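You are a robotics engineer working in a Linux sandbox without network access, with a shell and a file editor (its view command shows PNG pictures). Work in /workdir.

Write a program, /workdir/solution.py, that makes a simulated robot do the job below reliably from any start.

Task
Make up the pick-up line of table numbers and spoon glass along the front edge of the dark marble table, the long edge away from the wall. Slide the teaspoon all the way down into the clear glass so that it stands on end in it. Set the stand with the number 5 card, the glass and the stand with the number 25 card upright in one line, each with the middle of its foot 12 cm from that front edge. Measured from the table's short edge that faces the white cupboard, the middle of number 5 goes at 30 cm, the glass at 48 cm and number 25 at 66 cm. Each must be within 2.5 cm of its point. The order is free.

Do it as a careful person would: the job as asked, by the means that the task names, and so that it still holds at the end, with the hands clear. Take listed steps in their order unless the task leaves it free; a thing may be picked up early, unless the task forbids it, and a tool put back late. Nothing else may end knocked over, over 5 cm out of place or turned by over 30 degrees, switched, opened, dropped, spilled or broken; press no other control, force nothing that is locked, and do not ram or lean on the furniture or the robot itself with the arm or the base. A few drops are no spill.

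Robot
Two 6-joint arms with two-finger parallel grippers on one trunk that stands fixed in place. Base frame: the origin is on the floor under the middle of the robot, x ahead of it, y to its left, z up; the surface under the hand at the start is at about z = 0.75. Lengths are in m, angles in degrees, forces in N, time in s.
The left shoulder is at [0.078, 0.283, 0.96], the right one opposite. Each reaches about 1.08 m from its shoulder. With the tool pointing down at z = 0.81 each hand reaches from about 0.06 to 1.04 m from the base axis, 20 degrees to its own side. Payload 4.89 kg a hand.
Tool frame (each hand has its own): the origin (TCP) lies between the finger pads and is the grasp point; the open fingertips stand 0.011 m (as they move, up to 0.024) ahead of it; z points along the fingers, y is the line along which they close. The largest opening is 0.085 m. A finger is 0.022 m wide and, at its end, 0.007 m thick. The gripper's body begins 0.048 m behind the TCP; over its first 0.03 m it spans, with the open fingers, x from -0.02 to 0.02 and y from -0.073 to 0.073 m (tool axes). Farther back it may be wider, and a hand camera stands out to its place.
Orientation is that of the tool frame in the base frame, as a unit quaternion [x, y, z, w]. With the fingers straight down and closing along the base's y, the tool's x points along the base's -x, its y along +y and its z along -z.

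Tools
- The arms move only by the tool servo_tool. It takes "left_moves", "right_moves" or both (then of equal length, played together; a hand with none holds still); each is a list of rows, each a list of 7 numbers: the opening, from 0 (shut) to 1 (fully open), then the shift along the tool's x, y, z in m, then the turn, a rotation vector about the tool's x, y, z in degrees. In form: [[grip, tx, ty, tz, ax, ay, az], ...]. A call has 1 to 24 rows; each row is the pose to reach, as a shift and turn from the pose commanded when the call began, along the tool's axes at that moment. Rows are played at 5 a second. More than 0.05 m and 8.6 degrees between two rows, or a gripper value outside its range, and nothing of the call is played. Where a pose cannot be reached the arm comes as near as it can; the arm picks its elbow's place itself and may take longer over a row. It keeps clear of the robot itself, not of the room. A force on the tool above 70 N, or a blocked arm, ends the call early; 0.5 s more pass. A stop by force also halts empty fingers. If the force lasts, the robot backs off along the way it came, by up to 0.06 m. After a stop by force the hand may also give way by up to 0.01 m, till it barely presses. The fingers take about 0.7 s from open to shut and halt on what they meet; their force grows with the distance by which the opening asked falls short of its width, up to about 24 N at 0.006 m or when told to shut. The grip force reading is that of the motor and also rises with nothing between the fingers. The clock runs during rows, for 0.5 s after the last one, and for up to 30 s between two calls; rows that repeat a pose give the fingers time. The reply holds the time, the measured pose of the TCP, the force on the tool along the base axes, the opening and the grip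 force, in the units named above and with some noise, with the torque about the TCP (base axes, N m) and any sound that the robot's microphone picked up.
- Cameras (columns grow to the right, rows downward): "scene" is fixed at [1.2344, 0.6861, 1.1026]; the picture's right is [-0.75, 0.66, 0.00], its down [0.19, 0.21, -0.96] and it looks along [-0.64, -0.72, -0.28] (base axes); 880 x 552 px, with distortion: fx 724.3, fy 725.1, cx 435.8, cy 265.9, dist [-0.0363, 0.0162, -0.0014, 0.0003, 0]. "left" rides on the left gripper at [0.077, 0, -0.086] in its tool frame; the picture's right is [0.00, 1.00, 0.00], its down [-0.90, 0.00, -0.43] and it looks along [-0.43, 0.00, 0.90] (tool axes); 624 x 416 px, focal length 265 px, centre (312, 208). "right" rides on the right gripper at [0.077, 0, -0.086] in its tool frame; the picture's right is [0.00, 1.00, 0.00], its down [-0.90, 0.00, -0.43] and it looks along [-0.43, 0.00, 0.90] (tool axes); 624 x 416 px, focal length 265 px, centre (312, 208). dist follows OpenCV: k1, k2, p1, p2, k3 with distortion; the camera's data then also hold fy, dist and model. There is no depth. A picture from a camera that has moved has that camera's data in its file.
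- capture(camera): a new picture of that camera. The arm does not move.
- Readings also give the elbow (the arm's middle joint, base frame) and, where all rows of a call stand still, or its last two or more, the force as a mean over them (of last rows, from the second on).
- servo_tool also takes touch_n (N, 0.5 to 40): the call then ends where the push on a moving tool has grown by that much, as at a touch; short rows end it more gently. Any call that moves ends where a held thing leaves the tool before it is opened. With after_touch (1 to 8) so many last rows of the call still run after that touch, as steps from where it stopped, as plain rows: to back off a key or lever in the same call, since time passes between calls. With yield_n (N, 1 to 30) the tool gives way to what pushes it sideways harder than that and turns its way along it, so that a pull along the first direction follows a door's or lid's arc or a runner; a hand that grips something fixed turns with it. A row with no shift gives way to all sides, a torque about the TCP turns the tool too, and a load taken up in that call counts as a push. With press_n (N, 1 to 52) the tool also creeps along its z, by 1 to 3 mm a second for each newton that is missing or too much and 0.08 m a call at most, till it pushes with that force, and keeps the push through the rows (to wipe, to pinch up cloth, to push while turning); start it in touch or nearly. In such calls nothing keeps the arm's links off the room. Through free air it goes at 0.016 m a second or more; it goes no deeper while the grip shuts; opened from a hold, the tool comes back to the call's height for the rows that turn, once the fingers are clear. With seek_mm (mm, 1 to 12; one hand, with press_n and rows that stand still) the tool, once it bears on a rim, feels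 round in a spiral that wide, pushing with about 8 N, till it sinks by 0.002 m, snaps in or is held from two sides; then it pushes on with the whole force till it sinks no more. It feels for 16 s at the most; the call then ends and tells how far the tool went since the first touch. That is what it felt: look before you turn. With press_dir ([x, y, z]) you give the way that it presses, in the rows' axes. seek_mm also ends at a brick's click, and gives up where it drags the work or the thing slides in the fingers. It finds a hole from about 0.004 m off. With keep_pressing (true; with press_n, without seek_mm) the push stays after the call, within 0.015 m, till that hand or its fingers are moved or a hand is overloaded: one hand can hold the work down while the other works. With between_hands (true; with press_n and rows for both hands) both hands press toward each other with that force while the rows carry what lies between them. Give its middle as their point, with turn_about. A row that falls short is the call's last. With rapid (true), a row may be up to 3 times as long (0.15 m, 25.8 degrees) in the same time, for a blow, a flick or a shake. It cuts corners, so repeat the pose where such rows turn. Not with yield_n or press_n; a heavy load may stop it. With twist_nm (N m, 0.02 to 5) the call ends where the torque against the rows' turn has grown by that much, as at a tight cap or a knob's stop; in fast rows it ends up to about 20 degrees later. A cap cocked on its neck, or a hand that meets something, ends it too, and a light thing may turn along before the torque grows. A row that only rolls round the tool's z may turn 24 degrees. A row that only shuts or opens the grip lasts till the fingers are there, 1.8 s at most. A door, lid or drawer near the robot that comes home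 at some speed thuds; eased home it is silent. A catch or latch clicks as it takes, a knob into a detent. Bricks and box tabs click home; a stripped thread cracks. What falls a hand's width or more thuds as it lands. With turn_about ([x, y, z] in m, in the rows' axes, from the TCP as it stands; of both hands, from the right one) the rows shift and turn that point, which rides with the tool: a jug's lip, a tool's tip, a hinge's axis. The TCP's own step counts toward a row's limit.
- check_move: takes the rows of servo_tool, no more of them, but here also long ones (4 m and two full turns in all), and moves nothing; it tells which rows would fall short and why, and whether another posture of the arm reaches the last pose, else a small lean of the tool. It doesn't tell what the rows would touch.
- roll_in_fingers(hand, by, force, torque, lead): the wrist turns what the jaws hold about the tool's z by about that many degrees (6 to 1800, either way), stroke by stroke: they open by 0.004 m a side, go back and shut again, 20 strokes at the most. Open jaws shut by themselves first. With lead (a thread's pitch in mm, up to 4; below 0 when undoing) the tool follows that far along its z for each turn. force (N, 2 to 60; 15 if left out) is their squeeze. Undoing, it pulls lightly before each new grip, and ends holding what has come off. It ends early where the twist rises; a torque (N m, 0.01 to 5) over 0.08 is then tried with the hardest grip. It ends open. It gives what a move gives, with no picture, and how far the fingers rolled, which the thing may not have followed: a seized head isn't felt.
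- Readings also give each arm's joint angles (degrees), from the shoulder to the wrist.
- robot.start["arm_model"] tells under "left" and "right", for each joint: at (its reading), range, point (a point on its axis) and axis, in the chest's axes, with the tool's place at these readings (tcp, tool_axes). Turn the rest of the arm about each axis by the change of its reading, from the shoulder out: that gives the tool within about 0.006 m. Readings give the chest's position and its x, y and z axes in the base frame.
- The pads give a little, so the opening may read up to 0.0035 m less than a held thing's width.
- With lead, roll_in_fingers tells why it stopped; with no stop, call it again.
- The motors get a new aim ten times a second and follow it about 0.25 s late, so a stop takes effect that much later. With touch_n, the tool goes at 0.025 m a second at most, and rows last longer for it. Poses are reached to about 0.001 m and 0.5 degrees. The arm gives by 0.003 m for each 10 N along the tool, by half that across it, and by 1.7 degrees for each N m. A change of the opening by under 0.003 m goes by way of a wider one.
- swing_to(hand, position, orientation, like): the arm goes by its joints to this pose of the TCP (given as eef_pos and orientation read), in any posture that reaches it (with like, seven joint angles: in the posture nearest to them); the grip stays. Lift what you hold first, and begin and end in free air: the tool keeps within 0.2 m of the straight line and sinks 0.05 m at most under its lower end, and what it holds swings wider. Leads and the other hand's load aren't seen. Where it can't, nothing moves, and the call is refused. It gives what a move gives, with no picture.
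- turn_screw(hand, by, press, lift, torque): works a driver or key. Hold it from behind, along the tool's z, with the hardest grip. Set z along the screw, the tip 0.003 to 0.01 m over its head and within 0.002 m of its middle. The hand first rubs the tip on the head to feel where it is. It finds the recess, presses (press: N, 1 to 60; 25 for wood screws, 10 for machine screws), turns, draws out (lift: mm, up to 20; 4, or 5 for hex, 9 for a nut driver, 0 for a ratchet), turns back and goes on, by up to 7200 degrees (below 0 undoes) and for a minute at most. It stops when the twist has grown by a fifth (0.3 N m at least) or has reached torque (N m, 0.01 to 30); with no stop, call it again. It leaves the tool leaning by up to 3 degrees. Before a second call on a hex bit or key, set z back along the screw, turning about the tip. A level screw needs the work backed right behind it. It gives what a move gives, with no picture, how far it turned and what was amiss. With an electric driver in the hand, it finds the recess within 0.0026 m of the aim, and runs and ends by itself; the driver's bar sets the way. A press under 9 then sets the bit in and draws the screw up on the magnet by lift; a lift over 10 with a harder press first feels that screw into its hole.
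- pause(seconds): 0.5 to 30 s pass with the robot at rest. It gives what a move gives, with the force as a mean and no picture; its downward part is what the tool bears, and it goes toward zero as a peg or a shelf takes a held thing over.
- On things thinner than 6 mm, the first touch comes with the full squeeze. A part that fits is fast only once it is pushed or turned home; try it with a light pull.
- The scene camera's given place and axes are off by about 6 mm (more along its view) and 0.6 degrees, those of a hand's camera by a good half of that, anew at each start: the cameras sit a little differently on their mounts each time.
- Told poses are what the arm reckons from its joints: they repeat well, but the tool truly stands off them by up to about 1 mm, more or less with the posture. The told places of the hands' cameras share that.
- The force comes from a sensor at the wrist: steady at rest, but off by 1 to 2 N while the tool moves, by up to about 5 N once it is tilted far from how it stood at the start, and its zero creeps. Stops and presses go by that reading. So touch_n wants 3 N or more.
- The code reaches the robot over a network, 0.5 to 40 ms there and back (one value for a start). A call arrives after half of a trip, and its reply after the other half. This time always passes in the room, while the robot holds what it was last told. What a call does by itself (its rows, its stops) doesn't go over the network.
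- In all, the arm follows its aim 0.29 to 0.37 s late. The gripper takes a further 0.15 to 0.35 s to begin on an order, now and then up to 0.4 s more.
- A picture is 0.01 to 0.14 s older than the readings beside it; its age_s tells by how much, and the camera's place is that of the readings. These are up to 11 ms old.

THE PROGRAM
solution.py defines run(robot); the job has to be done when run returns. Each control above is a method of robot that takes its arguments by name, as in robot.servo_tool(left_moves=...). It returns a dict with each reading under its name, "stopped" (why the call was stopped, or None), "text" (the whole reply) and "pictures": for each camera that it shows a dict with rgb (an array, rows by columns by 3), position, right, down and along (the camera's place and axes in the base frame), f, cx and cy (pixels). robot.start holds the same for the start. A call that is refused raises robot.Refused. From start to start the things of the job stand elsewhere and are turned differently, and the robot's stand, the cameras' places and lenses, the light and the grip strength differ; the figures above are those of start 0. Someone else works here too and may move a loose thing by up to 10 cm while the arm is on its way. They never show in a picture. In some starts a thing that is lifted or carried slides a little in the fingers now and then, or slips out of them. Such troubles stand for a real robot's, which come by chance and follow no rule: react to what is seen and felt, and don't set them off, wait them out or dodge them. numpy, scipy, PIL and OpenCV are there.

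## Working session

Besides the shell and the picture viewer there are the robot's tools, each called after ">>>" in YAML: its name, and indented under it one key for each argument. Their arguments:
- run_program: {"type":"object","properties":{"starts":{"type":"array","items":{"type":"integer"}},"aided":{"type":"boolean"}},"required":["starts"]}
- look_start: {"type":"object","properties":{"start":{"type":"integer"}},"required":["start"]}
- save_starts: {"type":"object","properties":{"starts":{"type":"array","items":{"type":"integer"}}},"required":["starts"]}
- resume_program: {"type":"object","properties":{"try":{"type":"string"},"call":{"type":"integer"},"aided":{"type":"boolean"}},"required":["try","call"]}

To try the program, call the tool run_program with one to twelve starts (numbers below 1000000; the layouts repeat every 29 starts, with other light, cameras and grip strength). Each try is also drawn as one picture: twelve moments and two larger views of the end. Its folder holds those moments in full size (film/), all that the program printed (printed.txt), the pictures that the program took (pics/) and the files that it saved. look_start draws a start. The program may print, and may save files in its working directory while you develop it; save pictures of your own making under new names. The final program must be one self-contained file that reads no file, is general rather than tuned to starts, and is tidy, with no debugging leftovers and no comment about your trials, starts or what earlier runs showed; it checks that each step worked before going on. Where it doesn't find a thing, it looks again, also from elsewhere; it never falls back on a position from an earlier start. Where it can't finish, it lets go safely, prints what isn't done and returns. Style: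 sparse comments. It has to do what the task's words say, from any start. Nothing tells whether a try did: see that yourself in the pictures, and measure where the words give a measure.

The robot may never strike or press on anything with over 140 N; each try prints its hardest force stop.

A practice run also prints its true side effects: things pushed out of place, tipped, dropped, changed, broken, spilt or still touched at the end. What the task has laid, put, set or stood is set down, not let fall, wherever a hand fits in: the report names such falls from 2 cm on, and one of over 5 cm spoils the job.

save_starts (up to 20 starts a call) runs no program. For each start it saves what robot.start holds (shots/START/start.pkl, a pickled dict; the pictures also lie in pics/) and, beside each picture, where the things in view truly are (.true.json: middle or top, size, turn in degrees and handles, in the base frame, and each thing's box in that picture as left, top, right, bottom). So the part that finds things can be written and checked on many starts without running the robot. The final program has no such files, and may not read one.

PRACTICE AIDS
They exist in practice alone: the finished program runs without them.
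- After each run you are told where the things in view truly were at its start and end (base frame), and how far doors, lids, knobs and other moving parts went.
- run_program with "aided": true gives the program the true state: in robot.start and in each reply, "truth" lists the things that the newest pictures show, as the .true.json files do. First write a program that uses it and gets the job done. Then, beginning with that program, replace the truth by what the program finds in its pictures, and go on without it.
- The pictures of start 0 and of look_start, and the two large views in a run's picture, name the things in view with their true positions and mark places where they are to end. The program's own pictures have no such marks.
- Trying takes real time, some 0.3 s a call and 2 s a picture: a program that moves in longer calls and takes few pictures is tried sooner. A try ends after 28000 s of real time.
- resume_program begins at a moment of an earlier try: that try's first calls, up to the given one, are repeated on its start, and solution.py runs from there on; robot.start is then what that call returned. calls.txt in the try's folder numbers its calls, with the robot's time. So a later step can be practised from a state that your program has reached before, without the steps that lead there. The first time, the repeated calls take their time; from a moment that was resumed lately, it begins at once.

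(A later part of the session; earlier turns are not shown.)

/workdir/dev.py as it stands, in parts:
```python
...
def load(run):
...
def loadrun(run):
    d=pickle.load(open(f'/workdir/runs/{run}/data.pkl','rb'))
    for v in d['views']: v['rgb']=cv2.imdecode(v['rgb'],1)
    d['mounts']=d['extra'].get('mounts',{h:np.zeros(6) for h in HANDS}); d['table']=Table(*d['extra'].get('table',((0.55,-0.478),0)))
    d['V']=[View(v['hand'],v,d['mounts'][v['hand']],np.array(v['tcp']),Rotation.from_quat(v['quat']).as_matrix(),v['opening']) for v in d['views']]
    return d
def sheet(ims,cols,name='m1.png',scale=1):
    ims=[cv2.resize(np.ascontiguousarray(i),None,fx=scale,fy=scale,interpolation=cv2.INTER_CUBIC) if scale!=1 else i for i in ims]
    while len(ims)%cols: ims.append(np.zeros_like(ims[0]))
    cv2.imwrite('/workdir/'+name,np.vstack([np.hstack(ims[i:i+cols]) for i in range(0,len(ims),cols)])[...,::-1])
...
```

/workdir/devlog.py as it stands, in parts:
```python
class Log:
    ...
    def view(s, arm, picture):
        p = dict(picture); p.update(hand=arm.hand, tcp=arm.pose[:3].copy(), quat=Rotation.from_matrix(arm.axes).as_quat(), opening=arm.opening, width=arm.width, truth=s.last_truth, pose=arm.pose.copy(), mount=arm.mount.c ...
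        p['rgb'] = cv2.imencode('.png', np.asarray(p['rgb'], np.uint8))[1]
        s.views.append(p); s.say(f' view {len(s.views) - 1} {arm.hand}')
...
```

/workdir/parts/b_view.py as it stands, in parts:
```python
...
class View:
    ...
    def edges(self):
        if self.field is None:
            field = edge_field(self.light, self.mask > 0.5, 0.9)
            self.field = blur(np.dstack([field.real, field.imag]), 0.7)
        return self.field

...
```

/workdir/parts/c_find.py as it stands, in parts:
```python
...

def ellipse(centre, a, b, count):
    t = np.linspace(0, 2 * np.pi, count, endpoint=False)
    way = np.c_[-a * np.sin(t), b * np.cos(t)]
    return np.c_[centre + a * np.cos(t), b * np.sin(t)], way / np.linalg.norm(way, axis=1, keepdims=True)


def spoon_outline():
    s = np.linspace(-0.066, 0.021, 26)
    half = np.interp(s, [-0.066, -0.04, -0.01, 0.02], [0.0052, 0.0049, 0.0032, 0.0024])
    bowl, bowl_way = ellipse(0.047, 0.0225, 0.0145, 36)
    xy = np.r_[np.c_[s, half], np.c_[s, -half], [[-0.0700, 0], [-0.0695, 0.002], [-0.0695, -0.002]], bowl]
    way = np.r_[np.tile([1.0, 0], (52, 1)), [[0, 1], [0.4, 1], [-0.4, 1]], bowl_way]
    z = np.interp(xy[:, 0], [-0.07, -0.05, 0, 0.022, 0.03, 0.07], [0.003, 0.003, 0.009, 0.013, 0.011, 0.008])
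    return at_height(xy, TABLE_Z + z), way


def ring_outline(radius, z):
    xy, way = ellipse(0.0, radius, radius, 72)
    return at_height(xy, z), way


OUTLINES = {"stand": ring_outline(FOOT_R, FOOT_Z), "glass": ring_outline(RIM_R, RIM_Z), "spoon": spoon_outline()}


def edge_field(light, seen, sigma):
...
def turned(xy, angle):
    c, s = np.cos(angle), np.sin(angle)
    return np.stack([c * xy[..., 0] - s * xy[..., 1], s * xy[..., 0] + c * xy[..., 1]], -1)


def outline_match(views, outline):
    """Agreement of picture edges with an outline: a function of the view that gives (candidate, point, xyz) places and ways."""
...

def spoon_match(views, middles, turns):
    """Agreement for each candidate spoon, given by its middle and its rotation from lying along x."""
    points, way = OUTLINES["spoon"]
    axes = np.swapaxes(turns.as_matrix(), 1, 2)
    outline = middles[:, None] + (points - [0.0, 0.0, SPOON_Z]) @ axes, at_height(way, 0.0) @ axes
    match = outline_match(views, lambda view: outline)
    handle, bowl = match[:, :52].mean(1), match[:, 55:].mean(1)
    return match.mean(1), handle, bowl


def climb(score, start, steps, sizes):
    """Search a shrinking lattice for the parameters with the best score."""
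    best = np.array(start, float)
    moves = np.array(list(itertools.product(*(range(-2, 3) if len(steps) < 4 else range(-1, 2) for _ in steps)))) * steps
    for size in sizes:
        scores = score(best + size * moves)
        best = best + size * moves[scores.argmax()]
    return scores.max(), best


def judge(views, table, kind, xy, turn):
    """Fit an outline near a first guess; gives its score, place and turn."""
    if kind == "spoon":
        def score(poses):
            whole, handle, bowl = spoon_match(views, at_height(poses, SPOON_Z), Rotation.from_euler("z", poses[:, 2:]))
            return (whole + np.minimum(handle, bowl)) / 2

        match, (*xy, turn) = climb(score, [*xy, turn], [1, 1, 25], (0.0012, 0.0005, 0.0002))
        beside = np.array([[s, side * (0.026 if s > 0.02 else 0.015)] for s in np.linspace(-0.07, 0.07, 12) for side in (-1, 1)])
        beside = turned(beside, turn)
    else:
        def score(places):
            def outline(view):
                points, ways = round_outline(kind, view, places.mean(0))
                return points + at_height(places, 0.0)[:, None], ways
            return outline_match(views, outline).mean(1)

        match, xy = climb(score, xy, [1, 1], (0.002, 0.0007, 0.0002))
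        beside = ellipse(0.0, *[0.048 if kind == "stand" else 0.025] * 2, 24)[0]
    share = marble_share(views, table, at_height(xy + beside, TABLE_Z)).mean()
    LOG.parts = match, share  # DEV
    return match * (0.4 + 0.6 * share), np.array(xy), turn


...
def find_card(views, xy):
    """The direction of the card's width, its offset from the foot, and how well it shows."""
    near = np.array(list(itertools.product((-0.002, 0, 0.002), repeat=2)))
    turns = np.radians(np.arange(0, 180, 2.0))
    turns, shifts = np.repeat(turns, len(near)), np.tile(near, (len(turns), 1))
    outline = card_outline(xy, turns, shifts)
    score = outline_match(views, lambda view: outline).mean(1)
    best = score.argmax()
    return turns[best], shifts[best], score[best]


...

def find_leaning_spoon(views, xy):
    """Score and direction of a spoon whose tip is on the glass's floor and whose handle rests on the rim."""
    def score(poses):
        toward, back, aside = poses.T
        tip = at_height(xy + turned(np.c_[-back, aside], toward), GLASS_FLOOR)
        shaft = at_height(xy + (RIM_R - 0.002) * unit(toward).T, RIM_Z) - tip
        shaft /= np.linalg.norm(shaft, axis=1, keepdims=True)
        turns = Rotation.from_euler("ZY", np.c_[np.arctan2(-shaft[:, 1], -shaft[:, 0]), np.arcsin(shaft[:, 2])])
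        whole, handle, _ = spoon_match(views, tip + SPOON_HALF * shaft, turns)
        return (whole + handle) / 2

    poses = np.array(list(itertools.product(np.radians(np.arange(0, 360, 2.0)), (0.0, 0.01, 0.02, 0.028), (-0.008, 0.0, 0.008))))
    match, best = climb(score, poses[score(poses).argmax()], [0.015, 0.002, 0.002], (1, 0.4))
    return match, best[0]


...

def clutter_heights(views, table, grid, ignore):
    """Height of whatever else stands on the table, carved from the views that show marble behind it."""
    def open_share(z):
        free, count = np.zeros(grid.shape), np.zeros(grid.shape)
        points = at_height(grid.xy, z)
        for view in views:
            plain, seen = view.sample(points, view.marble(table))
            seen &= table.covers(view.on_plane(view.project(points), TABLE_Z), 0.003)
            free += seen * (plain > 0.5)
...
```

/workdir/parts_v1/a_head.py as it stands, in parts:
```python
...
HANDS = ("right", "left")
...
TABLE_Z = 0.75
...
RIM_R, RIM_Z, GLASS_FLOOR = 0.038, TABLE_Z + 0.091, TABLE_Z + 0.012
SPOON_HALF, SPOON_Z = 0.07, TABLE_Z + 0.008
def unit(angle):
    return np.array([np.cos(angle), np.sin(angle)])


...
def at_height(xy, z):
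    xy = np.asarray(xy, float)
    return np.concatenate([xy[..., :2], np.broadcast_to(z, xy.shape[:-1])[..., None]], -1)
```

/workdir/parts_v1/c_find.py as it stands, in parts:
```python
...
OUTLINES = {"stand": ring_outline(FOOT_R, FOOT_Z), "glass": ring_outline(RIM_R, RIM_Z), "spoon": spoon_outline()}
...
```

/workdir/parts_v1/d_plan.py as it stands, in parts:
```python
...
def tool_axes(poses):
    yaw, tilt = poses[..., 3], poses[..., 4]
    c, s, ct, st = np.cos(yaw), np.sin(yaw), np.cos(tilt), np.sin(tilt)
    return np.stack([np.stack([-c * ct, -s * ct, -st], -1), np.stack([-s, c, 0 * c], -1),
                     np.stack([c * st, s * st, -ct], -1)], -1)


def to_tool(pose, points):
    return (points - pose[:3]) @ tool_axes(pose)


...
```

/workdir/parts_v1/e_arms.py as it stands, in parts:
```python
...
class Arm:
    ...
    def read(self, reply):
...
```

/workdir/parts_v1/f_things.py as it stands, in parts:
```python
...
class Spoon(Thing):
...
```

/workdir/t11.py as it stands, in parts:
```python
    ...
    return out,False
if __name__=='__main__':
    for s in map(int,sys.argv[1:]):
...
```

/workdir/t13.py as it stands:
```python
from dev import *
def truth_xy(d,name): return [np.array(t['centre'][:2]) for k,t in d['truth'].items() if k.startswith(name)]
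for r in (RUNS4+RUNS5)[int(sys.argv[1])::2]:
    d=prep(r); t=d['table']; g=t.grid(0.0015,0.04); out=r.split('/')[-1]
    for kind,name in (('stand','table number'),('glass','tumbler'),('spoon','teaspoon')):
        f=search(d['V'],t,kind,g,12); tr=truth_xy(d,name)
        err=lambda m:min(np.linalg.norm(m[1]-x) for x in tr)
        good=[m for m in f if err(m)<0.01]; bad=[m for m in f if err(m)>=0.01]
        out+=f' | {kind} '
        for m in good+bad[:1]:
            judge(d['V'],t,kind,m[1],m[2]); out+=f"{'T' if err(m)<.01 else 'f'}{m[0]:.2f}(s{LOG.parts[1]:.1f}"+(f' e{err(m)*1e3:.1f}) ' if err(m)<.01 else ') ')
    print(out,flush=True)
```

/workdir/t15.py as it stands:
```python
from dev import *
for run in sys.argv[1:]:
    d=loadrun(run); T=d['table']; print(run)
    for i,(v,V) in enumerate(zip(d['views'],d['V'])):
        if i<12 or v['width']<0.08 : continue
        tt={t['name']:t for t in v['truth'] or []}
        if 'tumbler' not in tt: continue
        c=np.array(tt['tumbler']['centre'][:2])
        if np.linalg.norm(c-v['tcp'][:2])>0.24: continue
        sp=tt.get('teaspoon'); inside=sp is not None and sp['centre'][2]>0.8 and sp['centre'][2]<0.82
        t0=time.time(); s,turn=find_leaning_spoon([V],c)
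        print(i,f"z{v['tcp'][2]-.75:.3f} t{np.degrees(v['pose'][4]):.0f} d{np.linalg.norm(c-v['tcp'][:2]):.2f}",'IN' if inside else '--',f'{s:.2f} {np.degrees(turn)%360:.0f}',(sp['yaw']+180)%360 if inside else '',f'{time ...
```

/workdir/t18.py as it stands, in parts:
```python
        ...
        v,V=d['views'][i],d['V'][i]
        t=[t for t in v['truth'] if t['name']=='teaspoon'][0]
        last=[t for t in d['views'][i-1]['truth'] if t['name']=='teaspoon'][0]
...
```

View /workdir/m1.png

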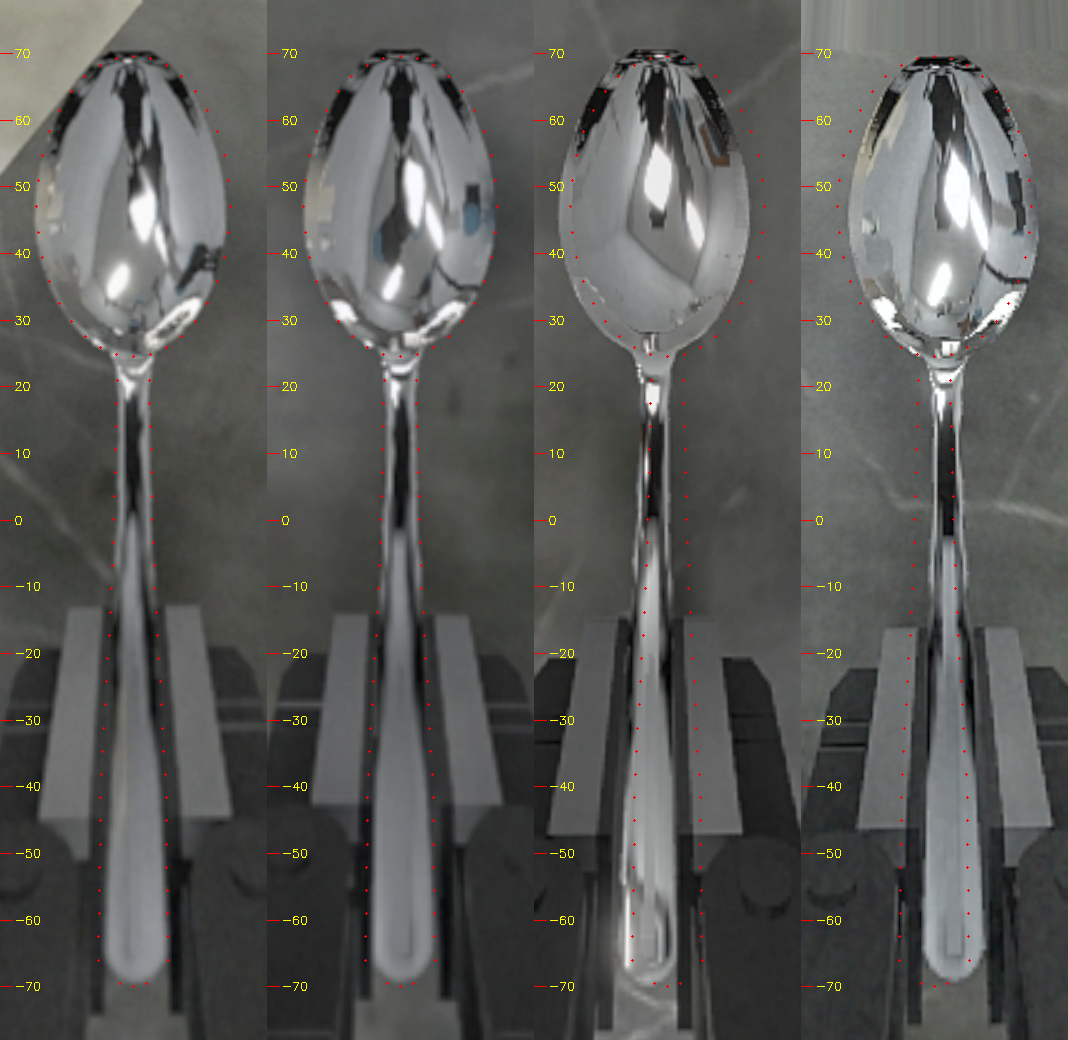

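```bash
cd /workdir && python - <<'EOF'
p='parts/c_find.py'; s=open(p).read()
old=s[s.index("def ellipse("):s.index("def ring_outline")]
new='''def spoon_outline():
    """Points and ways of the outline, the handle's first; the bowl lies toward +x."""
    handle = np.r_[-69.3, -68.6, np.linspace(-66, 20, 26)]
    s = np.r_[handle, 25, 26.5, np.linspace(28.5, 66, 15), 68.5, 70] / 1000
    half = np.interp(s * 1000, [-69.3, -68.6, -66, -60, -40, -20, 0, 10, 20, 24, 26, 30, 35, 40, 45, 50, 55, 60, 66, 70],
                     [0.7, 2.4, 4.2, 4.6, 4.2, 3.3, 2.6, 2.3, 2.4, 3.1, 4.8, 9.5, 12.4, 13.8, 14.4, 14.1, 13, 10.9, 7, 3.6]) / 1000
    side = np.c_[s, half, TABLE_Z + np.interp(s, [-0.07, -0.05, 0, 0.022, 0.03, 0.07], [0.003, 0.003, 0.009, 0.013, 0.011, 0.008])]
    way = np.gradient(side[:, :2], axis=0)
    points = np.stack([side, side * [1, -1, 1]], 1).reshape(-1, 3)
    way = np.stack([way, way * [1, -1]], 1).reshape(-1, 2)
    return np.r_[points, [[0.07, y, SPOON_Z] for y in (-0.001, 0.001)]], np.r_[way / np.linalg.norm(way, axis=1, keepdims=True), [[0, 1]] * 2]


'''
s=s.replace(old,new)
s=s.replace('''    xy, way = ellipse(0.0, radius, radius, 72)
    return at_height(xy, z), way''','''    angles = np.radians(np.arange(0, 360, 5))
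    return at_height(radius * unit(angles).T, z), unit(angles + np.pi / 2).T''')
s=s.replace('''beside = ellipse(0.0, *[0.048 if kind == "stand" else 0.025] * 2, 24)[0]''','''beside = ring_outline(0.048 if kind == "stand" else 0.025, TABLE_Z)[0][::3, :2]''')
s=s.replace('''    handle, bowl = match[:, :52].mean(1), match[:, 55:].mean(1)
''','''    handle, bowl = match[:, points[:, 0] < 0.022].mean(1), match[:, points[:, 0] > 0.022].mean(1)
''')
open(p,'w').write(s)
EOF
(python t16.py 011_start1 011_start0 011_start14 011_start19 010_start2 > o1.txt &  python t16.py 010_start9 > o2.txt; wait); cat o1.txt o2.txt
```

```text
011_start1
22 t-4 w8.2 s0.52 tipmove [ 0.6  0.7 -1.9] miderr [ 0.6  0.1 -2.5] dip -1 true tilt 0 0.6s
23 t68 w8.2 s0.47 tipmove [-0.5  0.6 -0. ] miderr [-0.9 -0.5 -1.5] dip 72 true tilt 72 0.4s
25 t68 w8.2 s0.41 tipmove [ 0.5  0.4 -0.9] miderr [ 0.1 -0.8 -0.5] dip 71 true tilt 72 0.4s
011_start0
15 t-4 w8.4 s0.40 tipmove [ 0.4 -1.3  2. ] miderr [ 0.6 -1.4 -1.4] dip 1 true tilt 2 0.4s
16 t68 w8.4 s0.47 tipmove [-1.6  0.4  7. ] miderr [-1.3 -0.3  0.1] dip 76 true tilt 72 0.4s
18 t68 w8.4 s0.28 tipmove [10.  -2.6 53.9] miderr [19.7  0.  29.8] dip 82 true tilt 61 0.3s
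011_start14
22 t-4 w8.0 s0.49 tipmove [ 0.6  0.3 -1.9] miderr [ 0.6  0.  -1.5] dip -1 true tilt 1 0.3s
23 t68 w8.0 s0.43 tipmove [ 1.   0.3 -0.9] miderr [ 0.4 -0.4 -0.9] dip 72 true tilt 72 0.3s
25 t68 w8.0 s0.34 tipmove [-0.6  2.  12.7] miderr [1.1 0.7 3.8] dip 79 true tilt 70 0.3s
011_start19
22 t-4 w8.1 s0.44 tipmove [-0.7  3.8  1.3] miderr [-0.8 -1.  -0.7] dip 1 true tilt 0 0.3s
23 t68 w8.1 s0.42 tipmove [ 1.1  2.2 -1.5] miderr [ 0.8 -0.  -2.2] dip 71 true tilt 72 0.2s
25 t68 w8.1 s0.39 tipmove [-0.3  2.5  4.2] miderr [-0.   0.9 -1. ] dip 75 true tilt 72 0.3s
010_start2
5 t-4 w8.0 s0.47 tipmove [-0.4  1.4  5.5] miderr [ 0.1  0.5 -0.4] dip 3 true tilt 0 0.3s
6 t68 w8.0 s0.41 tipmove [-2.2  2.4 13.8] miderr [-0.1  0.8  2.2] dip 80 true tilt 72 0.3s
7 t-4 w8.0 s0.46 tipmove [-0.4  1.7  5.2] miderr [-0.5  0.3 -0.2] dip 3 true tilt 0 0.3s
12 t-4 w8.0 s0.50 tipmove [ 0.2 -0.2  4.3] miderr [-0.3  0.2  0.2] dip 3 true tilt 0 0.2s
13 t68 w8.0 s0.36 tipmove [ 1.1 -1.8 26.7] miderr [ 4.4 -0.4  8.2] dip 87 true tilt 72 0.3s
14 t-4 w8.0 s0.49 tipmove [-3.4 -0.2 22.7] miderr [-0.8  0.4  0.8] dip 14 true tilt 9 0.2s
19 t-4 w6.1 s0.25 tipmove [-52.6  -1.4  60.8] miderr [18.8  0.3  7.3] dip 54 true tilt 6 0.2s
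20 t68 w6.1 s0.32 tipmove [-54.2  -0.2  70.6] miderr [21.5 -0.4 14.6] dip 50 true tilt 72 0.2s
21 t-4 w6.1 s0.26 tipmove [-51.6  -1.3  56.5] miderr [17.1 -1.1  4.9] dip 52 true tilt 5 0.3s
26 t4 w8.3 s0.48 tipmove [0.6 1.2 6.7] miderr [-0.2 -0.2 -0. ] dip 4 true tilt 1 0.3s
010_start9
5 t-4 w8.0 s0.50 tipmove [-1.5  1.7 -1. ] miderr [-1.4  0.9 -2.3] dip -1 true tilt 0 0.5s
10 t-4 w8.0 s0.42 tipmove [-1.6 -0.7  1.8] miderr [-1.4  1.  -0.6] dip 1 true tilt 17 0.4s
11 t68 w8.0 s0.42 tipmove [-3.3 -0.7  4.2] miderr [-2.9  1.2 -0.8] dip 75 true tilt 74 0.4s
12 t-4 w8.0 s0.39 tipmove [-2.1 -0.3  0.8] miderr [-1.7  0.5 -1.1] dip 0 true tilt 17 0.3s
17 t-4 w8.0 s0.35 tipmove [-31.2   5.7  83.3] miderr [-2.1  2.5 30.1] dip 50 true tilt 18 0.4s
18 t68 w8.0 s0.39 tipmove [-4.6  1.2 33.9] miderr [1.6 0.4 9. ] dip 88 true tilt 74 0.3s
19 t-3 w8.0 s0.37 tipmove [-2.2 -1.2  3. ] miderr [-1.2 -1.  -0.8] dip 2 true tilt 21 0.3s
24 t-4 w8.0 s0.35 tipmove [-27.4   1.6  67. ] miderr [-4.7  2.4 19.6] dip 43 true tilt 18 0.3s
25 t68 w8.0 s0.42 tipmove [-4.   0.3 32.2] miderr [1.  1.  8.8] dip 89 true tilt 74 0.3s
26 t-4 w8.0 s0.37 tipmove [-26.1   0.6  62.1] miderr [-5.9  1.2 16.8] dip 41 true tilt 19 0.3s
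31 t-4 w8.0 s0.30 tipmove [ -0.6  -6.6 -17.9] miderr [-0.9  0.5 -5.8] dip -11 true tilt 10 0.4s
32 t68 w8.0 s0.31 tipmove [-4.1 -6.8 15.9] miderr [-3.3  0.7  3. ] dip 81 true tilt 74 0.3s
33 t-4 w8.0 s0.32 tipmove [-1.2 -7.8 -4.9] miderr [-2.5 -0.2 -2.4] dip -3 true tilt 13 0.4s
42 t-4 w8.0 s0.50 tipmove [-2.5  0.1 -1.1] miderr [-2.4  0.3 -2.4] dip -1 true tilt 1 0.3s
43 t68 w8.0 s0.45 tipmove [-4.1 -0.8 10.1] miderr [-2.5  1.  -1.8] dip 78 true tilt 76 0.3s
44 t-4 w8.0 s0.47 tipmove [-3.  -0.7  6.1] miderr [-2.1  1.2 -3. ] dip 4 true tilt 5 0.3s
49 t-4 w8.0 s0.51 tipmove [-2.   0.1  0.8] miderr [-1.9  0.3 -1.9] dip 1 true tilt 2 0.3s
50 t68 w8.0 s0.47 tipmove [-4.2  0.1  7.9] miderr [-3.  1. -1.] dip 77 true tilt 75 0.3s
51 t-4 w8.0 s0.46 tipmove [-2.7  0.1  3. ] miderr [-2.   0.2 -2. ] dip 2 true tilt 4 0.4s
```

```bash
cd /workdir && python - <<'EOF'
from dev import *
ims=[]
for run,ids in (('010_start9',(17,18,24,25,31,32)),('010_start2',(13,14,19,20))):
    d=loadrun(run)
    for i in ids:
        v=d['views'][i]
        im=cv2.resize(v['rgb'][:350,262:362],None,fx=1.7,fy=1.7,interpolation=cv2.INTER_CUBIC)
        im=(255*(im/255.)**0.7).astype(np.uint8); cv2.putText(im,str(i),(5,20),0,0.7,(255,255,0),2)
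        ims.append(im)
sheet(ims,10)
EOF
```

```text
(no output)
```

View /workdir/m1.png

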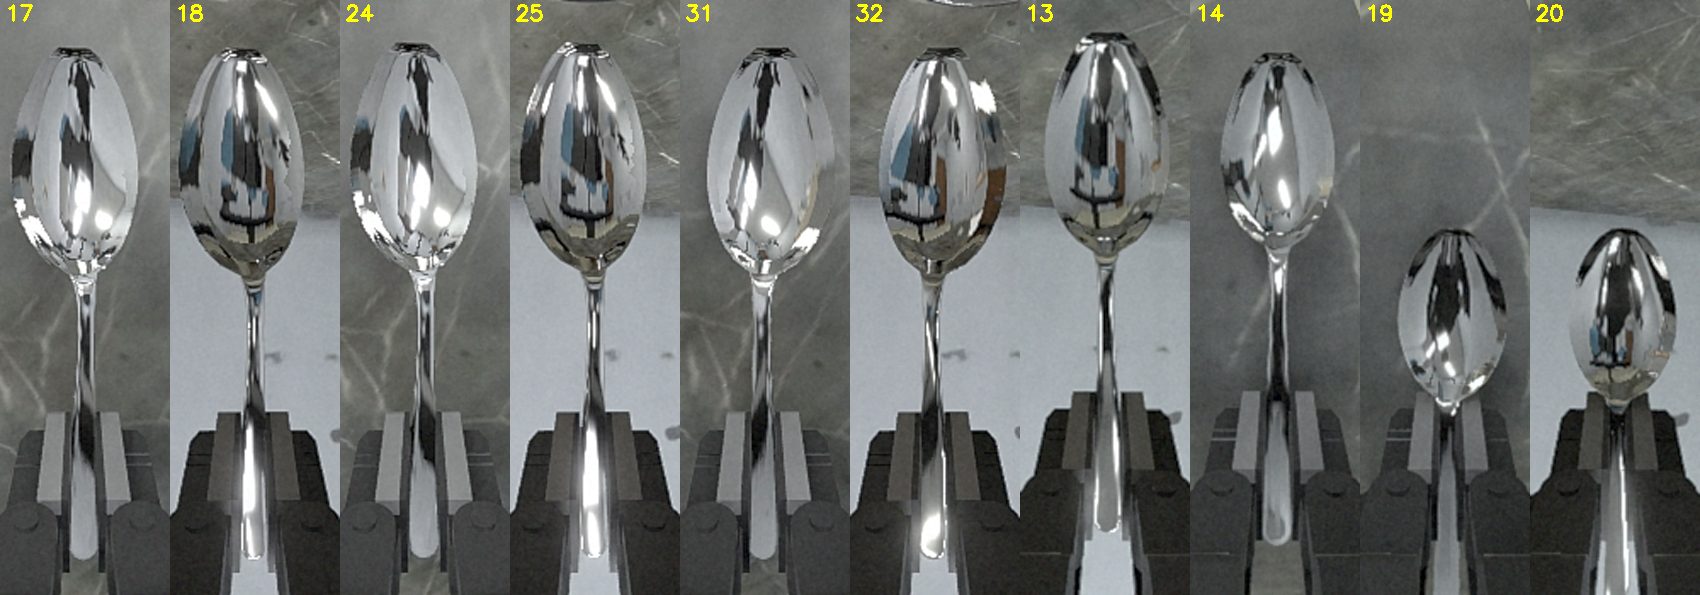

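```bash
cd /workdir && cat > t19.py <<'EOF'
from dev import *
import os
if not os.path.exists('cache/held.pkl'):
    cases=[]
    for run in '011_start1 011_start0 011_start14 011_start19 010_start2 010_start9 010_start21 010_start1 010_start14 010_start19'.split():
        d=loadrun(run); ref=None
        if run.startswith('010'):
            st=run.split('start')[1]
            for c in (f'011_start{st}',):
                if os.path.exists('runs/'+c):
                    m=pickle.load(open(f'runs/{c}/data.pkl','rb'))['extra']['mounts']
                    for h in HANDS: d['mounts'][h][:]=m[h]
            for c in glob.glob(f'cache/00[45]_start{st}.pkl'):
                m=pickle.load(open(c,'rb'))[0]
                for h in HANDS: d['mounts'][h][:]=m[h]
        for i,(v,V) in enumerate(zip(d['views'],d['V'])):
            sp={t['name']:t for t in v['truth'] or []}.get('teaspoon')
            if sp is None: continue
            if v['width']>0.02:
                if sp['centre'][2]<0.765: ref=None; last=sp
                continue
            if not 0.002<v['width']<0.02 or np.linalg.norm(np.array(sp['centre'])-v['tcp'])>0.08: continue
            if ref is None:
                g=v['pose'].copy(); g[2]-=0.03
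                s=Spoon(last['centre'][:2],np.radians(last['yaw']))
                ref=(to_tool(g,at_height(s.xy,SPOON_Z)),(Rotation.from_matrix(tool_axes(g).T)*Rotation.from_euler('z',s.turn)).as_quat(),to_tool(g,s.tip()))
            if v['tcp'][2]<0.9 and v['pose'][4]>1: continue
            V.edges(); V.rgb=None
            cases.append((run,i,V,ref,sp,v['pose'],bool(np.any(V.mount))))
    pickle.dump(cases,open('cache/held.pkl','wb'))
cases=pickle.load(open('cache/held.pkl','rb'))
def held(view, middle, turn, W, out=0.0):
    pivot = np.array([0.0, 0.0, middle[2]])
    tool = Rotation.from_matrix(view.tool_axes)
    points, way = OUTLINES["spoon"]
    grp=np.digitize(points[:,0],[-0.0655,0.022,0.033,0.0665])
    w=np.array(W)[grp]/np.bincount(grp)[grp]/sum(W)
    def place(poses):
        swing = Rotation.from_euler("zy", np.c_[poses[:, 3], poses[:, 1]])
        return pivot + swing.apply(middle - pivot + poses[:, :1] * turn.apply([1.0, 0, 0])) + np.outer(poses[:, 2], [0, 1, 0]), swing * turn
    def score(poses):
        middles, turns = place(poses)
        axes = np.swapaxes((tool*turns).as_matrix(), 1, 2)
        m=view.tcp + tool.apply(middles)
        o = m[:, None] + (points - [0.0, 0.0, SPOON_Z]) @ axes, at_height(way, 0.0) @ axes
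        sc=outline_match([view], lambda v: o)@w
        if out:
            b=points[:,0]>0.028
            P=points[b]-[0.047,0,SPOON_Z]; 
            o2 = m[:, None] + (P*[1.1,1.17,1]+[0.047,0,0]) @ axes, at_height(way[b], 0.0) @ axes
            sc=sc-out*np.maximum(outline_match([view], lambda v: o2),0).mean(1)
        return sc
    poses = np.array(list(itertools.product(np.arange(-0.02, 0.021, 0.001), np.radians(np.arange(-60, 21, 2.5)), [0.0], np.radians(np.arange(-4, 4.1, 1.0)))))
    match, best = climb(score, poses[score(poses).argmax()], [0.0006, 0.02, 0.0004, 0.006], (1, 1, 1, 0.5, 0.5))
    middles, turns = place(best[None])
    way = turns.apply([1.0, 0.0, 0.0])[0]
    return match, middles[0] + SPOON_HALF * way, way
if __name__=='__main__':
  W=eval(sys.argv[1]); out=float(sys.argv[2]); errs=[]; line=''
  for run,i,V,ref,sp,pose,cal in cases:
    if pose[4]<1: continue
    sc,tip,way=held(V,ref[0],Rotation.from_quat(ref[1]),W,out)
    w=V.tool_axes@way
    lean=np.degrees(np.arctan2(-w[:2]@unit(pose[3]),-w[2]))
    tl=(90-sp['tilt'])*np.sign(-np.cos(np.radians(sp['yaw'])-pose[3]))
    line+=f"{run[2:].replace('_start','/')}:{i}{'' if cal else 'u'} s{sc:.2f} {lean:.0f}/{tl:.0f} | "; errs.append(lean-tl)
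  print(W,out,'rms',np.sqrt(np.mean(np.square(errs))).round(1),'med',np.median(errs).round(1),'n>8',(np.abs(errs)>8).sum(),'of',len(errs)); 
  if len(sys.argv)>3: print(line)
EOF
python t19.py "[1,1,1,2,1]" 0 v; (python t19.py "[1,0.5,1,1,1]" 0.5 v > o1.txt & python t19.py "[1,1,1,3,1]" 0.7 v >o2.txt; wait); cat o1.txt o2.txt
```

```text
[1, 1, 1, 2, 1] 0.0 rms 11.5 med -1.6 n>8 11 of 43
1/1:23 s0.41 17/18 | 1/0:16 s0.42 14/18 | 1/14:23 s0.38 18/18 | 1/19:23 s0.40 17/18 | 0/2:6 s0.38 13/18 | 0/2:13 s0.41 18/18 | 0/2:20 s0.29 -39/18 | 0/9:11u s0.40 15/16 | 0/9:18u s0.34 -1/16 | 0/9:25u s0.35 -1/16 | 0/9:32u s0.29 7/16 | 0/9:43u s0.42 12/14 | 0/9:50u s0.43 13/15 | 0/21:6 s0.47 13/15 | 0/21:13 s0.48 9/11 | 0/21:20 s0.50 16/18 | 0/21:32 s0.49 16/18 | 0/21:43 s0.47 17/18 | 0/21:50 s0.50 17/18 | 0/21:57 s0.47 14/15 | 0/1:6 s0.47 18/18 | 0/1:13 s0.44 19/18 | 0/1:24 s0.27 5/17 | 0/1:31 s0.36 18/17 | 0/1:38 s0.38 17/16 | 0/1:45 s0.34 -10/17 | 0/1:52 s0.36 18/16 | 0/14:6 s0.38 11/18 | 0/14:13 s0.43 16/18 | 0/14:20 s0.43 16/18 | 0/14:27 s0.44 19/18 | 0/14:34 s0.43 19/19 | 0/14:41 s0.42 18/18 | 0/14:48 s0.39 13/18 | 0/14:55 s0.38 14/17 | 0/14:62 s0.41 18/18 | 0/19:10 s0.38 19/18 | 0/19:17 s0.32 6/18 | 0/19:24 s0.37 19/17 | 0/19:31 s0.33 7/18 | 0/19:38 s0.33 5/18 | 0/19:45 s0.34 7/18 | 0/19:52 s0.34 7/18 | 
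[1, 0.5, 1, 1, 1] 0.5 rms 8.8 med 0.4 n>8 3 of 43
1/1:23 s0.37 18/18 | 1/0:16 s0.42 17/18 | 1/14:23 s0.34 18/18 | 1/19:23 s0.38 19/18 | 0/2:6 s0.36 18/18 | 0/2:13 s0.39 18/18 | 0/2:20 s0.21 -37/18 | 0/9:11u s0.36 16/16 | 0/9:18u s0.26 18/16 | 0/9:25u s0.33 19/16 | 0/9:32u s0.15 3/16 | 0/9:43u s0.40 15/14 | 0/9:50u s0.41 16/15 | 0/21:6 s0.35 13/15 | 0/21:13 s0.41 10/11 | 0/21:20 s0.39 17/18 | 0/21:32 s0.40 16/18 | 0/21:43 s0.39 17/18 | 0/21:50 s0.39 17/18 | 0/21:57 s0.37 14/15 | 0/1:6 s0.42 19/18 | 0/1:13 s0.42 19/18 | 0/1:24 s0.22 5/17 | 0/1:31 s0.33 18/17 | 0/1:38 s0.34 17/16 | 0/1:45 s0.35 18/17 | 0/1:52 s0.35 18/16 | 0/14:6 s0.35 18/18 | 0/14:13 s0.39 18/18 | 0/14:20 s0.36 19/18 | 0/14:27 s0.37 19/18 | 0/14:34 s0.35 19/19 | 0/14:41 s0.37 18/18 | 0/14:48 s0.37 18/18 | 0/14:55 s0.36 17/17 | 0/14:62 s0.32 18/18 | 0/19:10 s0.35 19/18 | 0/19:17 s0.32 19/18 | 0/19:24 s0.33 19/17 | 0/19:31 s0.32 20/18 | 0/19:38 s0.30 18/18 | 0/19:45 s0.31 19/18 | 0/19:52 s0.32 18/18 | 
[1, 1, 1, 3, 1] 0.7 rms 8.8 med -0.1 n>8 2 of 43
1/1:23 s0.41 18/18 | 1/0:16 s0.46 17/18 | 1/14:23 s0.36 18/18 | 1/19:23 s0.39 18/18 | 0/2:6 s0.37 16/18 | 0/2:13 s0.42 18/18 | 0/2:20 s0.21 -37/18 | 0/9:11u s0.37 16/16 | 0/9:18u s0.32 16/16 | 0/9:25u s0.31 16/16 | 0/9:32u s0.18 34/16 | 0/9:43u s0.42 14/14 | 0/9:50u s0.41 16/15 | 0/21:6 s0.36 13/15 | 0/21:13 s0.44 10/11 | 0/21:20 s0.41 17/18 | 0/21:32 s0.42 16/18 | 0/21:43 s0.39 18/18 | 0/21:50 s0.41 17/18 | 0/21:57 s0.36 14/15 | 0/1:6 s0.46 18/18 | 0/1:13 s0.45 19/18 | 0/1:24 s0.26 18/17 | 0/1:31 s0.34 18/17 | 0/1:38 s0.34 17/16 | 0/1:45 s0.33 17/17 | 0/1:52 s0.34 18/16 | 0/14:6 s0.41 18/18 | 0/14:13 s0.43 18/18 | 0/14:20 s0.40 19/18 | 0/14:27 s0.40 18/18 | 0/14:34 s0.37 18/19 | 0/14:41 s0.39 18/18 | 0/14:48 s0.39 17/18 | 0/14:55 s0.40 17/17 | 0/14:62 s0.36 17/18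 | 0/19:10 s0.34 19/18 | 0/19:17 s0.31 19/18 | 0/19:24 s0.34 18/17 | 0/19:31 s0.32 20/18 | 0/19:38 s0.30 19/18 | 0/19:45 s0.31 19/18 | 0/19:52 s0.33 18/18 | 
```

```bash
cd /workdir && python - <<'EOF'
p='parts/c_find.py'; s=open(p).read()
old=s[s.index("def spoon_match("):s.index("def climb(")]
new='''def spoon_match(views, middles, turns, outline=OUTLINES["spoon"]):
    """Agreement at each outline point of each candidate spoon, given by its middle and its rotation from lying along x."""
    axes = np.swapaxes(turns.as_matrix(), 1, 2)
    placed = middles[:, None] + (outline[0] - [0.0, 0.0, SPOON_Z]) @ axes, at_height(outline[1], 0.0) @ axes
    return outline_match(views, lambda view: placed)


'''
s=s.replace(old,new)
s=s.replace('''"spoon": spoon_outline()}
''','''"spoon": spoon_outline()}
BOWL = OUTLINES["spoon"][0][:, 0] > 0.022
''')
s=s.replace('''            whole, handle, bowl = spoon_match(views, at_height(poses, SPOON_Z), Rotation.from_euler("z", poses[:, 2:]))
            return (whole + np.minimum(handle, bowl)) / 2

        match, (*xy, turn) = climb(score, [*xy, turn], [1, 1, 25], (0.0012, 0.0005, 0.0002))''','''            match = spoon_match(views, at_height(poses, SPOON_Z), Rotation.from_euler("z", poses[:, 2:]))
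            return (match.mean(1) + np.minimum(match[:, BOWL].mean(1), match[:, ~BOWL].mean(1))) / 2

        match, (*xy, turn) = climb(score, [*xy, turn], [1, 1, 25], (0.0012, 0.0012, 0.0005, 0.0002))''')
s=s.replace("(0.002, 0.0007, 0.0002))","(0.002, 0.002, 0.0007, 0.0002))")
old=s[s.index("def find_leaning_spoon("):s.index("def clutter_heights(")]
new='''def find_leaning_spoon(view, xy):
    """Score and direction of a spoon whose tip is on the glass's floor and whose handle rests on the rim."""
    def score(poses):
        toward, back, aside = poses.T
        tip = at_height(xy + turned(np.c_[-back, aside], toward), GLASS_FLOOR)
        shaft = at_height(xy + (RIM_R - 0.002) * unit(toward).T, RIM_Z) - tip
        shaft /= np.linalg.norm(shaft, axis=1, keepdims=True)
        turns = Rotation.from_euler("ZY", np.c_[np.arctan2(-shaft[:, 1], -shaft[:, 0]), np.arcsin(shaft[:, 2])])
        match = spoon_match([view], tip + SPOON_HALF * shaft, turns)
        return (match.mean(1) + match[:, ~BOWL].mean(1)) / 2

    poses = lattice(np.radians(np.arange(0, 360, 2.0)), (0.0, 0.01, 0.02, 0.028), (-0.008, 0.0, 0.008))
    match, best = climb(score, poses[score(poses).argmax()], [0.015, 0.002, 0.002], (1, 0.4))
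    return match, best[0]


def find_held_spoon(view, tip, droop):
    """Score, tip (tool axes) and droop (toward the tool's z) of a spoon that may have slid or swung in the fingers."""
    points, way = OUTLINES["spoon"]
    part = np.digitize(points[:, 0], [-0.0655, 0.022, 0.033, 0.0665])
    weights = (np.array([1, 1, 1, 3, 1]) / 7 / np.bincount(part))[part]
    # Reflections draw smaller bowls inside the true one; only the true one has no edges around it.
    rim = points[:, 0] > 0.028
    halo = (points[rim] - [0.047, 0, 0]) * [1.1, 1.17, 1] + [0.047, 0, 0], way[rim]
    tool, length = Rotation.from_matrix(view.tool_axes), tip[0] / np.cos(droop)
    pivot = np.array([0.0, 0.0, tip[2] - length * np.sin(droop)])

    def place(poses, short):
        turns = Rotation.from_euler("zy", poses[:, 2:] * [1, -1])
        return pivot + poses[:, 1:2] * [0, 1, 0] + turns.apply((poses[:, :1] - short) * [1, 0, 0]), turns

    def score(poses):
        middles, turns = place(poses, SPOON_HALF)
        placed = [view], view.tcp + tool.apply(middles), tool * turns
        return spoon_match(*placed) @ weights - 0.7 * np.maximum(spoon_match(*placed, halo), 0).mean(1)

    poses = lattice(length + np.arange(-0.02, 0.021, 0.001), [0.0], np.radians(np.arange(-4, 4.1)), droop + np.radians(np.arange(-20, 61, 2.5)))
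    match, best = climb(score, poses[score(poses).argmax()], [0.0006, 0.0004, 0.006, 0.02], (1, 1, 1, 0.5, 0.5))
    return match, place(best[None], 0.0)[0][0], best[3]


'''
s=s.replace(old,new)
s=s.replace('''def climb(score, start, steps, sizes):
    """Search a shrinking lattice for the parameters with the best score."""
    best = np.array(start, float)
    moves = np.array(list(itertools.product(*(range(-2, 3) if len(steps) < 4 else range(-1, 2) for _ in steps)))) * steps
''','''def lattice(*values):
    return np.array(list(itertools.product(*values)))


def climb(score, start, steps, sizes):
    """Search a shrinking lattice for the parameters with the best score."""
    best = np.array(start, float)
    moves = lattice(*[range(-2, 3)] * len(steps)) * steps
''')
s=s.replace("near = np.array(list(itertools.product((-0.002, 0, 0.002), repeat=2)))","near = lattice(*[(-0.002, 0, 0.002)] * 2)")
open(p,'w').write(s)
EOF
cat > t20.py <<'EOF'
from dev import *
cases=pickle.load(open('cache/held.pkl','rb')); line=''
for run,i,V,ref,sp,pose,cal in cases:
    if not cal: continue
    w0=Rotation.from_quat(ref[1]).apply([1,0,0]); tip=ref[2].copy(); tip[1]=0
    d0=np.arctan2(w0[2],w0[0])
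    sc,t,droop=find_held_spoon(V,tip,d0)
    line+=f"{run[2:].replace('_start','/')}:{i} s{sc:.2f} {np.degrees(droop+pose[4]):.0f}/{sp['tilt']} L{1e3*(np.hypot(t[0],t[2]-0.0175)-np.hypot(tip[0],tip[2]-0.0175)):.0f} | "
print(line)
EOF
sed -i 's/find_leaning_spoon(\[V\],c)/find_leaning_spoon(V,c)/; s/if np.linalg.norm(c-v\[.tcp.\]\[:2\])>0.24: continue/if np.linalg.norm(c-v["tcp"][:2])>0.2 or v["tcp"][2]<0.98: continue/' t15.py
(python t20.py > o1.txt & python t15.py 011_start1 011_start0 011_start14 011_start19 > o2.txt; wait); cat o1.txt o2.txt; (python t13.py 0 > o1.txt & python t13.py 1 > o2.txt; wait); cat o1.txt o2.txt | sed 's/| stand.*| spoon/spoon/'
```

```text
1/1:22 s0.44 -4/0 L-1 | 1/1:23 s0.41 70/72 L-1 | 1/0:15 s0.35 -2/2 L-1 | 1/0:16 s0.47 71/72 L-1 | 1/14:22 s0.39 -4/1 L-0 | 1/14:23 s0.31 69/72 L-0 | 1/19:22 s0.43 -4/0 L-0 | 1/19:23 s0.41 69/72 L0 | 0/2:5 s0.42 -3/0 L-4 | 0/2:6 s0.41 71/72 L-3 | 0/2:7 s0.41 -3/0 L-4 | 0/2:12 s0.47 -4/0 L-3 | 0/2:13 s0.45 69/72 L-3 | 0/2:14 s0.42 7/9 L-3 | 0/2:19 s0.14 60/6 L-6 | 0/2:20 s0.25 124/72 L-20 | 0/2:21 s0.16 60/5 L-6 | 0/2:26 s0.39 -4/1 L-3 | 0/21:5 s0.47 -3/1 L-7 | 0/21:6 s0.39 75/75 L-5 | 0/21:7 s0.45 -0/5 L-7 | 0/21:12 s0.42 0/3 L-7 | 0/21:13 s0.45 79/79 L-5 | 0/21:14 s0.40 5/8 L-7 | 0/21:19 s0.45 -4/1 L-8 | 0/21:20 s0.42 71/72 L-6 | 0/21:21 s0.44 -4/1 L-8 | 0/21:26 s0.44 -4/1 L-7 | 0/21:31 s0.45 -4/2 L-7 | 0/21:32 s0.44 72/72 L-5 | 0/21:33 s0.46 -3/2 L-6 | 0/21:42 s0.48 -4/4 L-7 | 0/21:43 s0.43 70/72 L-5 | 0/21:44 s0.46 -4/4 L-6 | 0/21:49 s0.43 -4/2 L-7 | 0/21:50 s0.42 70/72 L-5 | 0/21:51 s0.45 -0/4 L-7 | 0/21:56 s0.44 -4/1 L-6 | 0/21:57 s0.41 74/75 L-5 | 0/21:58 s0.43 -0/4 L-6 | 0/1:5 s0.46 -3/0 L-0 | 0/1:6 s0.45 70/72 L-1 | 0/1:7 s0.47 -4/0 L-1 | 0/1:12 s0.46 -4/3 L-0 | 0/1:13 s0.44 68/72 L-1 | 0/1:14 s0.46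 -4/3 L-1 | 0/1:23 s0.33 -2/13 L-1 | 0/1:24 s0.27 70/73 L-0 | 0/1:25 s0.33 -1/13 L-1 | 0/1:30 s0.34 -2/13 L-0 | 0/1:31 s0.35 70/73 L-1 | 0/1:32 s0.36 -3/13 L-1 | 0/1:37 s0.39 -4/13 L-1 | 0/1:38 s0.36 70/74 L-2 | 0/1:39 s0.40 -2/13 L-2 | 0/1:44 s0.39 -2/13 L-0 | 0/1:45 s0.34 70/73 L-1 | 0/1:46 s0.41 -2/13 L-0 | 0/1:51 s0.46 -3/13 L-0 | 0/1:52 s0.33 70/74 L-1 | 0/1:53 s0.44 -2/13 L-0 | 0/14:5 s0.39 -3/2 L-1 | 0/14:6 s0.40 70/72 L-1 | 0/14:7 s0.41 -2/2 L-1 | 0/14:12 s0.41 -3/2 L-0 | 0/14:13 s0.41 70/72 L-0 | 0/14:14 s0.41 -2/2 L-0 | 0/14:19 s0.40 -3/0 L-1 | 0/14:20 s0.40 70/72 L-1 | 0/14:21 s0.44 -4/0 L-1 | 0/14:26 s0.41 -4/2 L-1 | 0/14:27 s0.39 70/72 L-1 | 0/14:28 s0.40 -3/2 L-1 | 0/14:33 s0.39 -2/2 L-0 | 0/14:34 s0.38 69/71 L-0 | 0/14:35 s0.40 -2/2 L0 | 0/14:40 s0.39 -2/5 L-0 | 0/14:41 s0.40 70/72 L-1 | 0/14:42 s0.40 -3/5 L-1 | 0/14:47 s0.40 -3/1 L-1 | 0/14:48 s0.41 71/72 L0 | 0/14:49 s0.40 -3/1 L-0 | 0/14:54 s0.43 -3/0 L-1 | 0/14:55 s0.42 71/73 L-1 | 0/14:56 s0.42 -3/1 L-1 | 0/14:61 s0.39 -2/0 L-1 | 0/14:62 s0.39 70/72 L-1 | 0/14:63 s0.42 -3/0 L-1 | 0/19:9 s0.46 -3/3 L-1 | 0/19:10 s0.36 70/72 L-1 | 0/19:11 s0.45 -3/4 L-1 | 0/19:16 s0.42 -2/0 L-0 | 0/19:17 s0.29 70/72 L-0 | 0/19:18 s0.43 -2/1 L-0 | 0/19:23 s0.45 -3/3 L-1 | 0/19:24 s0.34 70/73 L-0 | 0/19:25 s0.44 -4/3 L-1 | 0/19:30 s0.46 -3/3 L-1 | 0/19:31 s0.36 69/72 L-0 | 0/19:32 s0.45 -4/3 L-1 | 0/19:37 s0.41 -2/0 L-0 | 0/19:38 s0.31 70/72 L-0 | 0/19:39 s0.44 -2/0 L-0 | 0/19:44 s0.43 -2/2 L-1 | 0/19:45 s0.34 69/72 L-0 | 0/19:46 s0.43 -2/2 L-1 | 0/19:51 s0.43 -3/2 L-1 | 0/19:52 s0.34 70/72 L-0 | 0/19:53 s0.44 -3/2 L-1 | 
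011_start1
13 z0.249 t0 d0.00 -- 0.08 282  0.1s
44 z0.270 t-5 d0.00 IN 0.49 9 13.0 0.1s
45 z0.270 t-5 d0.00 IN 0.47 11 13.0 0.1s
011_start0
22 z0.250 t20 d0.00 IN 0.53 344 339.0 0.1s
40 z0.270 t-5 d0.00 IN 0.38 47 48.0 0.1s
41 z0.270 t-5 d0.00 IN 0.58 48 48.0 0.1s
011_start14
13 z0.247 t12 d0.00 -- 0.13 304  0.1s
19 z0.250 t-4 d0.15 -- 0.20 14  0.1s
41 z0.269 t-5 d0.00 IN 0.41 58 62.0 0.1s
42 z0.271 t-5 d0.00 IN 0.60 59 62.0 0.1s
011_start19
13 z0.252 t0 d0.00 -- 0.11 159  0.1s
42 z0.270 t-5 d0.01 IN 0.44 123 124.0 0.1s
43 z0.270 t-5 d0.00 IN 0.54 123 124.0 0.1s
004_start0 spoon T0.55(s1.0 e3.2) f0.26(s0.5) 
004_start2 spoon T0.53(s1.0 e5.4) f0.27(s0.8) 
004_start8 spoon T0.62(s1.0 e2.1) f0.29(s0.8) 
004_start16 spoon T0.58(s1.0 e2.8) f0.27(s0.8) 
004_start21 spoon T0.58(s1.0 e8.4) f0.27(s0.7) 
004_start25 spoon T0.52(s1.0 e1.0) f0.26(s0.8) 
005_start4 spoon T0.45(s1.0 e2.5) f0.29(s0.7) 
005_start10 spoon T0.60(s1.0 e1.8) f0.29(s0.8) 
005_start15 spoon T0.66(s1.0 e2.9) f0.29(s0.7) 
005_start25 spoon T0.54(s1.0 e1.0) f0.28(s0.8) 
005_start29 spoon T0.51(s1.0 e1.1) f0.28(s0.8) 
004_start1 spoon T0.55(s1.0 e2.6) f0.28(s0.7) 
004_start3 spoon T0.65(s1.0 e1.5) f0.26(s0.7) 
004_start12 spoon T0.65(s1.0 e0.8) f0.27(s0.7) 
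004_start17 spoon T0.48(s1.0 e1.4) f0.26(s0.7) 
004_start24 spoon T0.56(s1.0 e0.6) f0.28(s0.8) 
004_start26 spoon T0.64(s1.0 e0.7) f0.27(s0.8) 
005_start7 spoon T0.53(s1.0 e0.4) f0.28(s0.7) 
005_start12 spoon T0.67(s1.0 e1.6) f0.27(s0.7) 
005_start20 spoon T0.70(s1.0 e1.3) f0.28(s0.6) 
005_start27 spoon T0.62(s1.0 e0.2) f0.34(s0.8) 
005_start46 spoon T0.47(s1.0 e2.0) f0.29(s0.7) 
```

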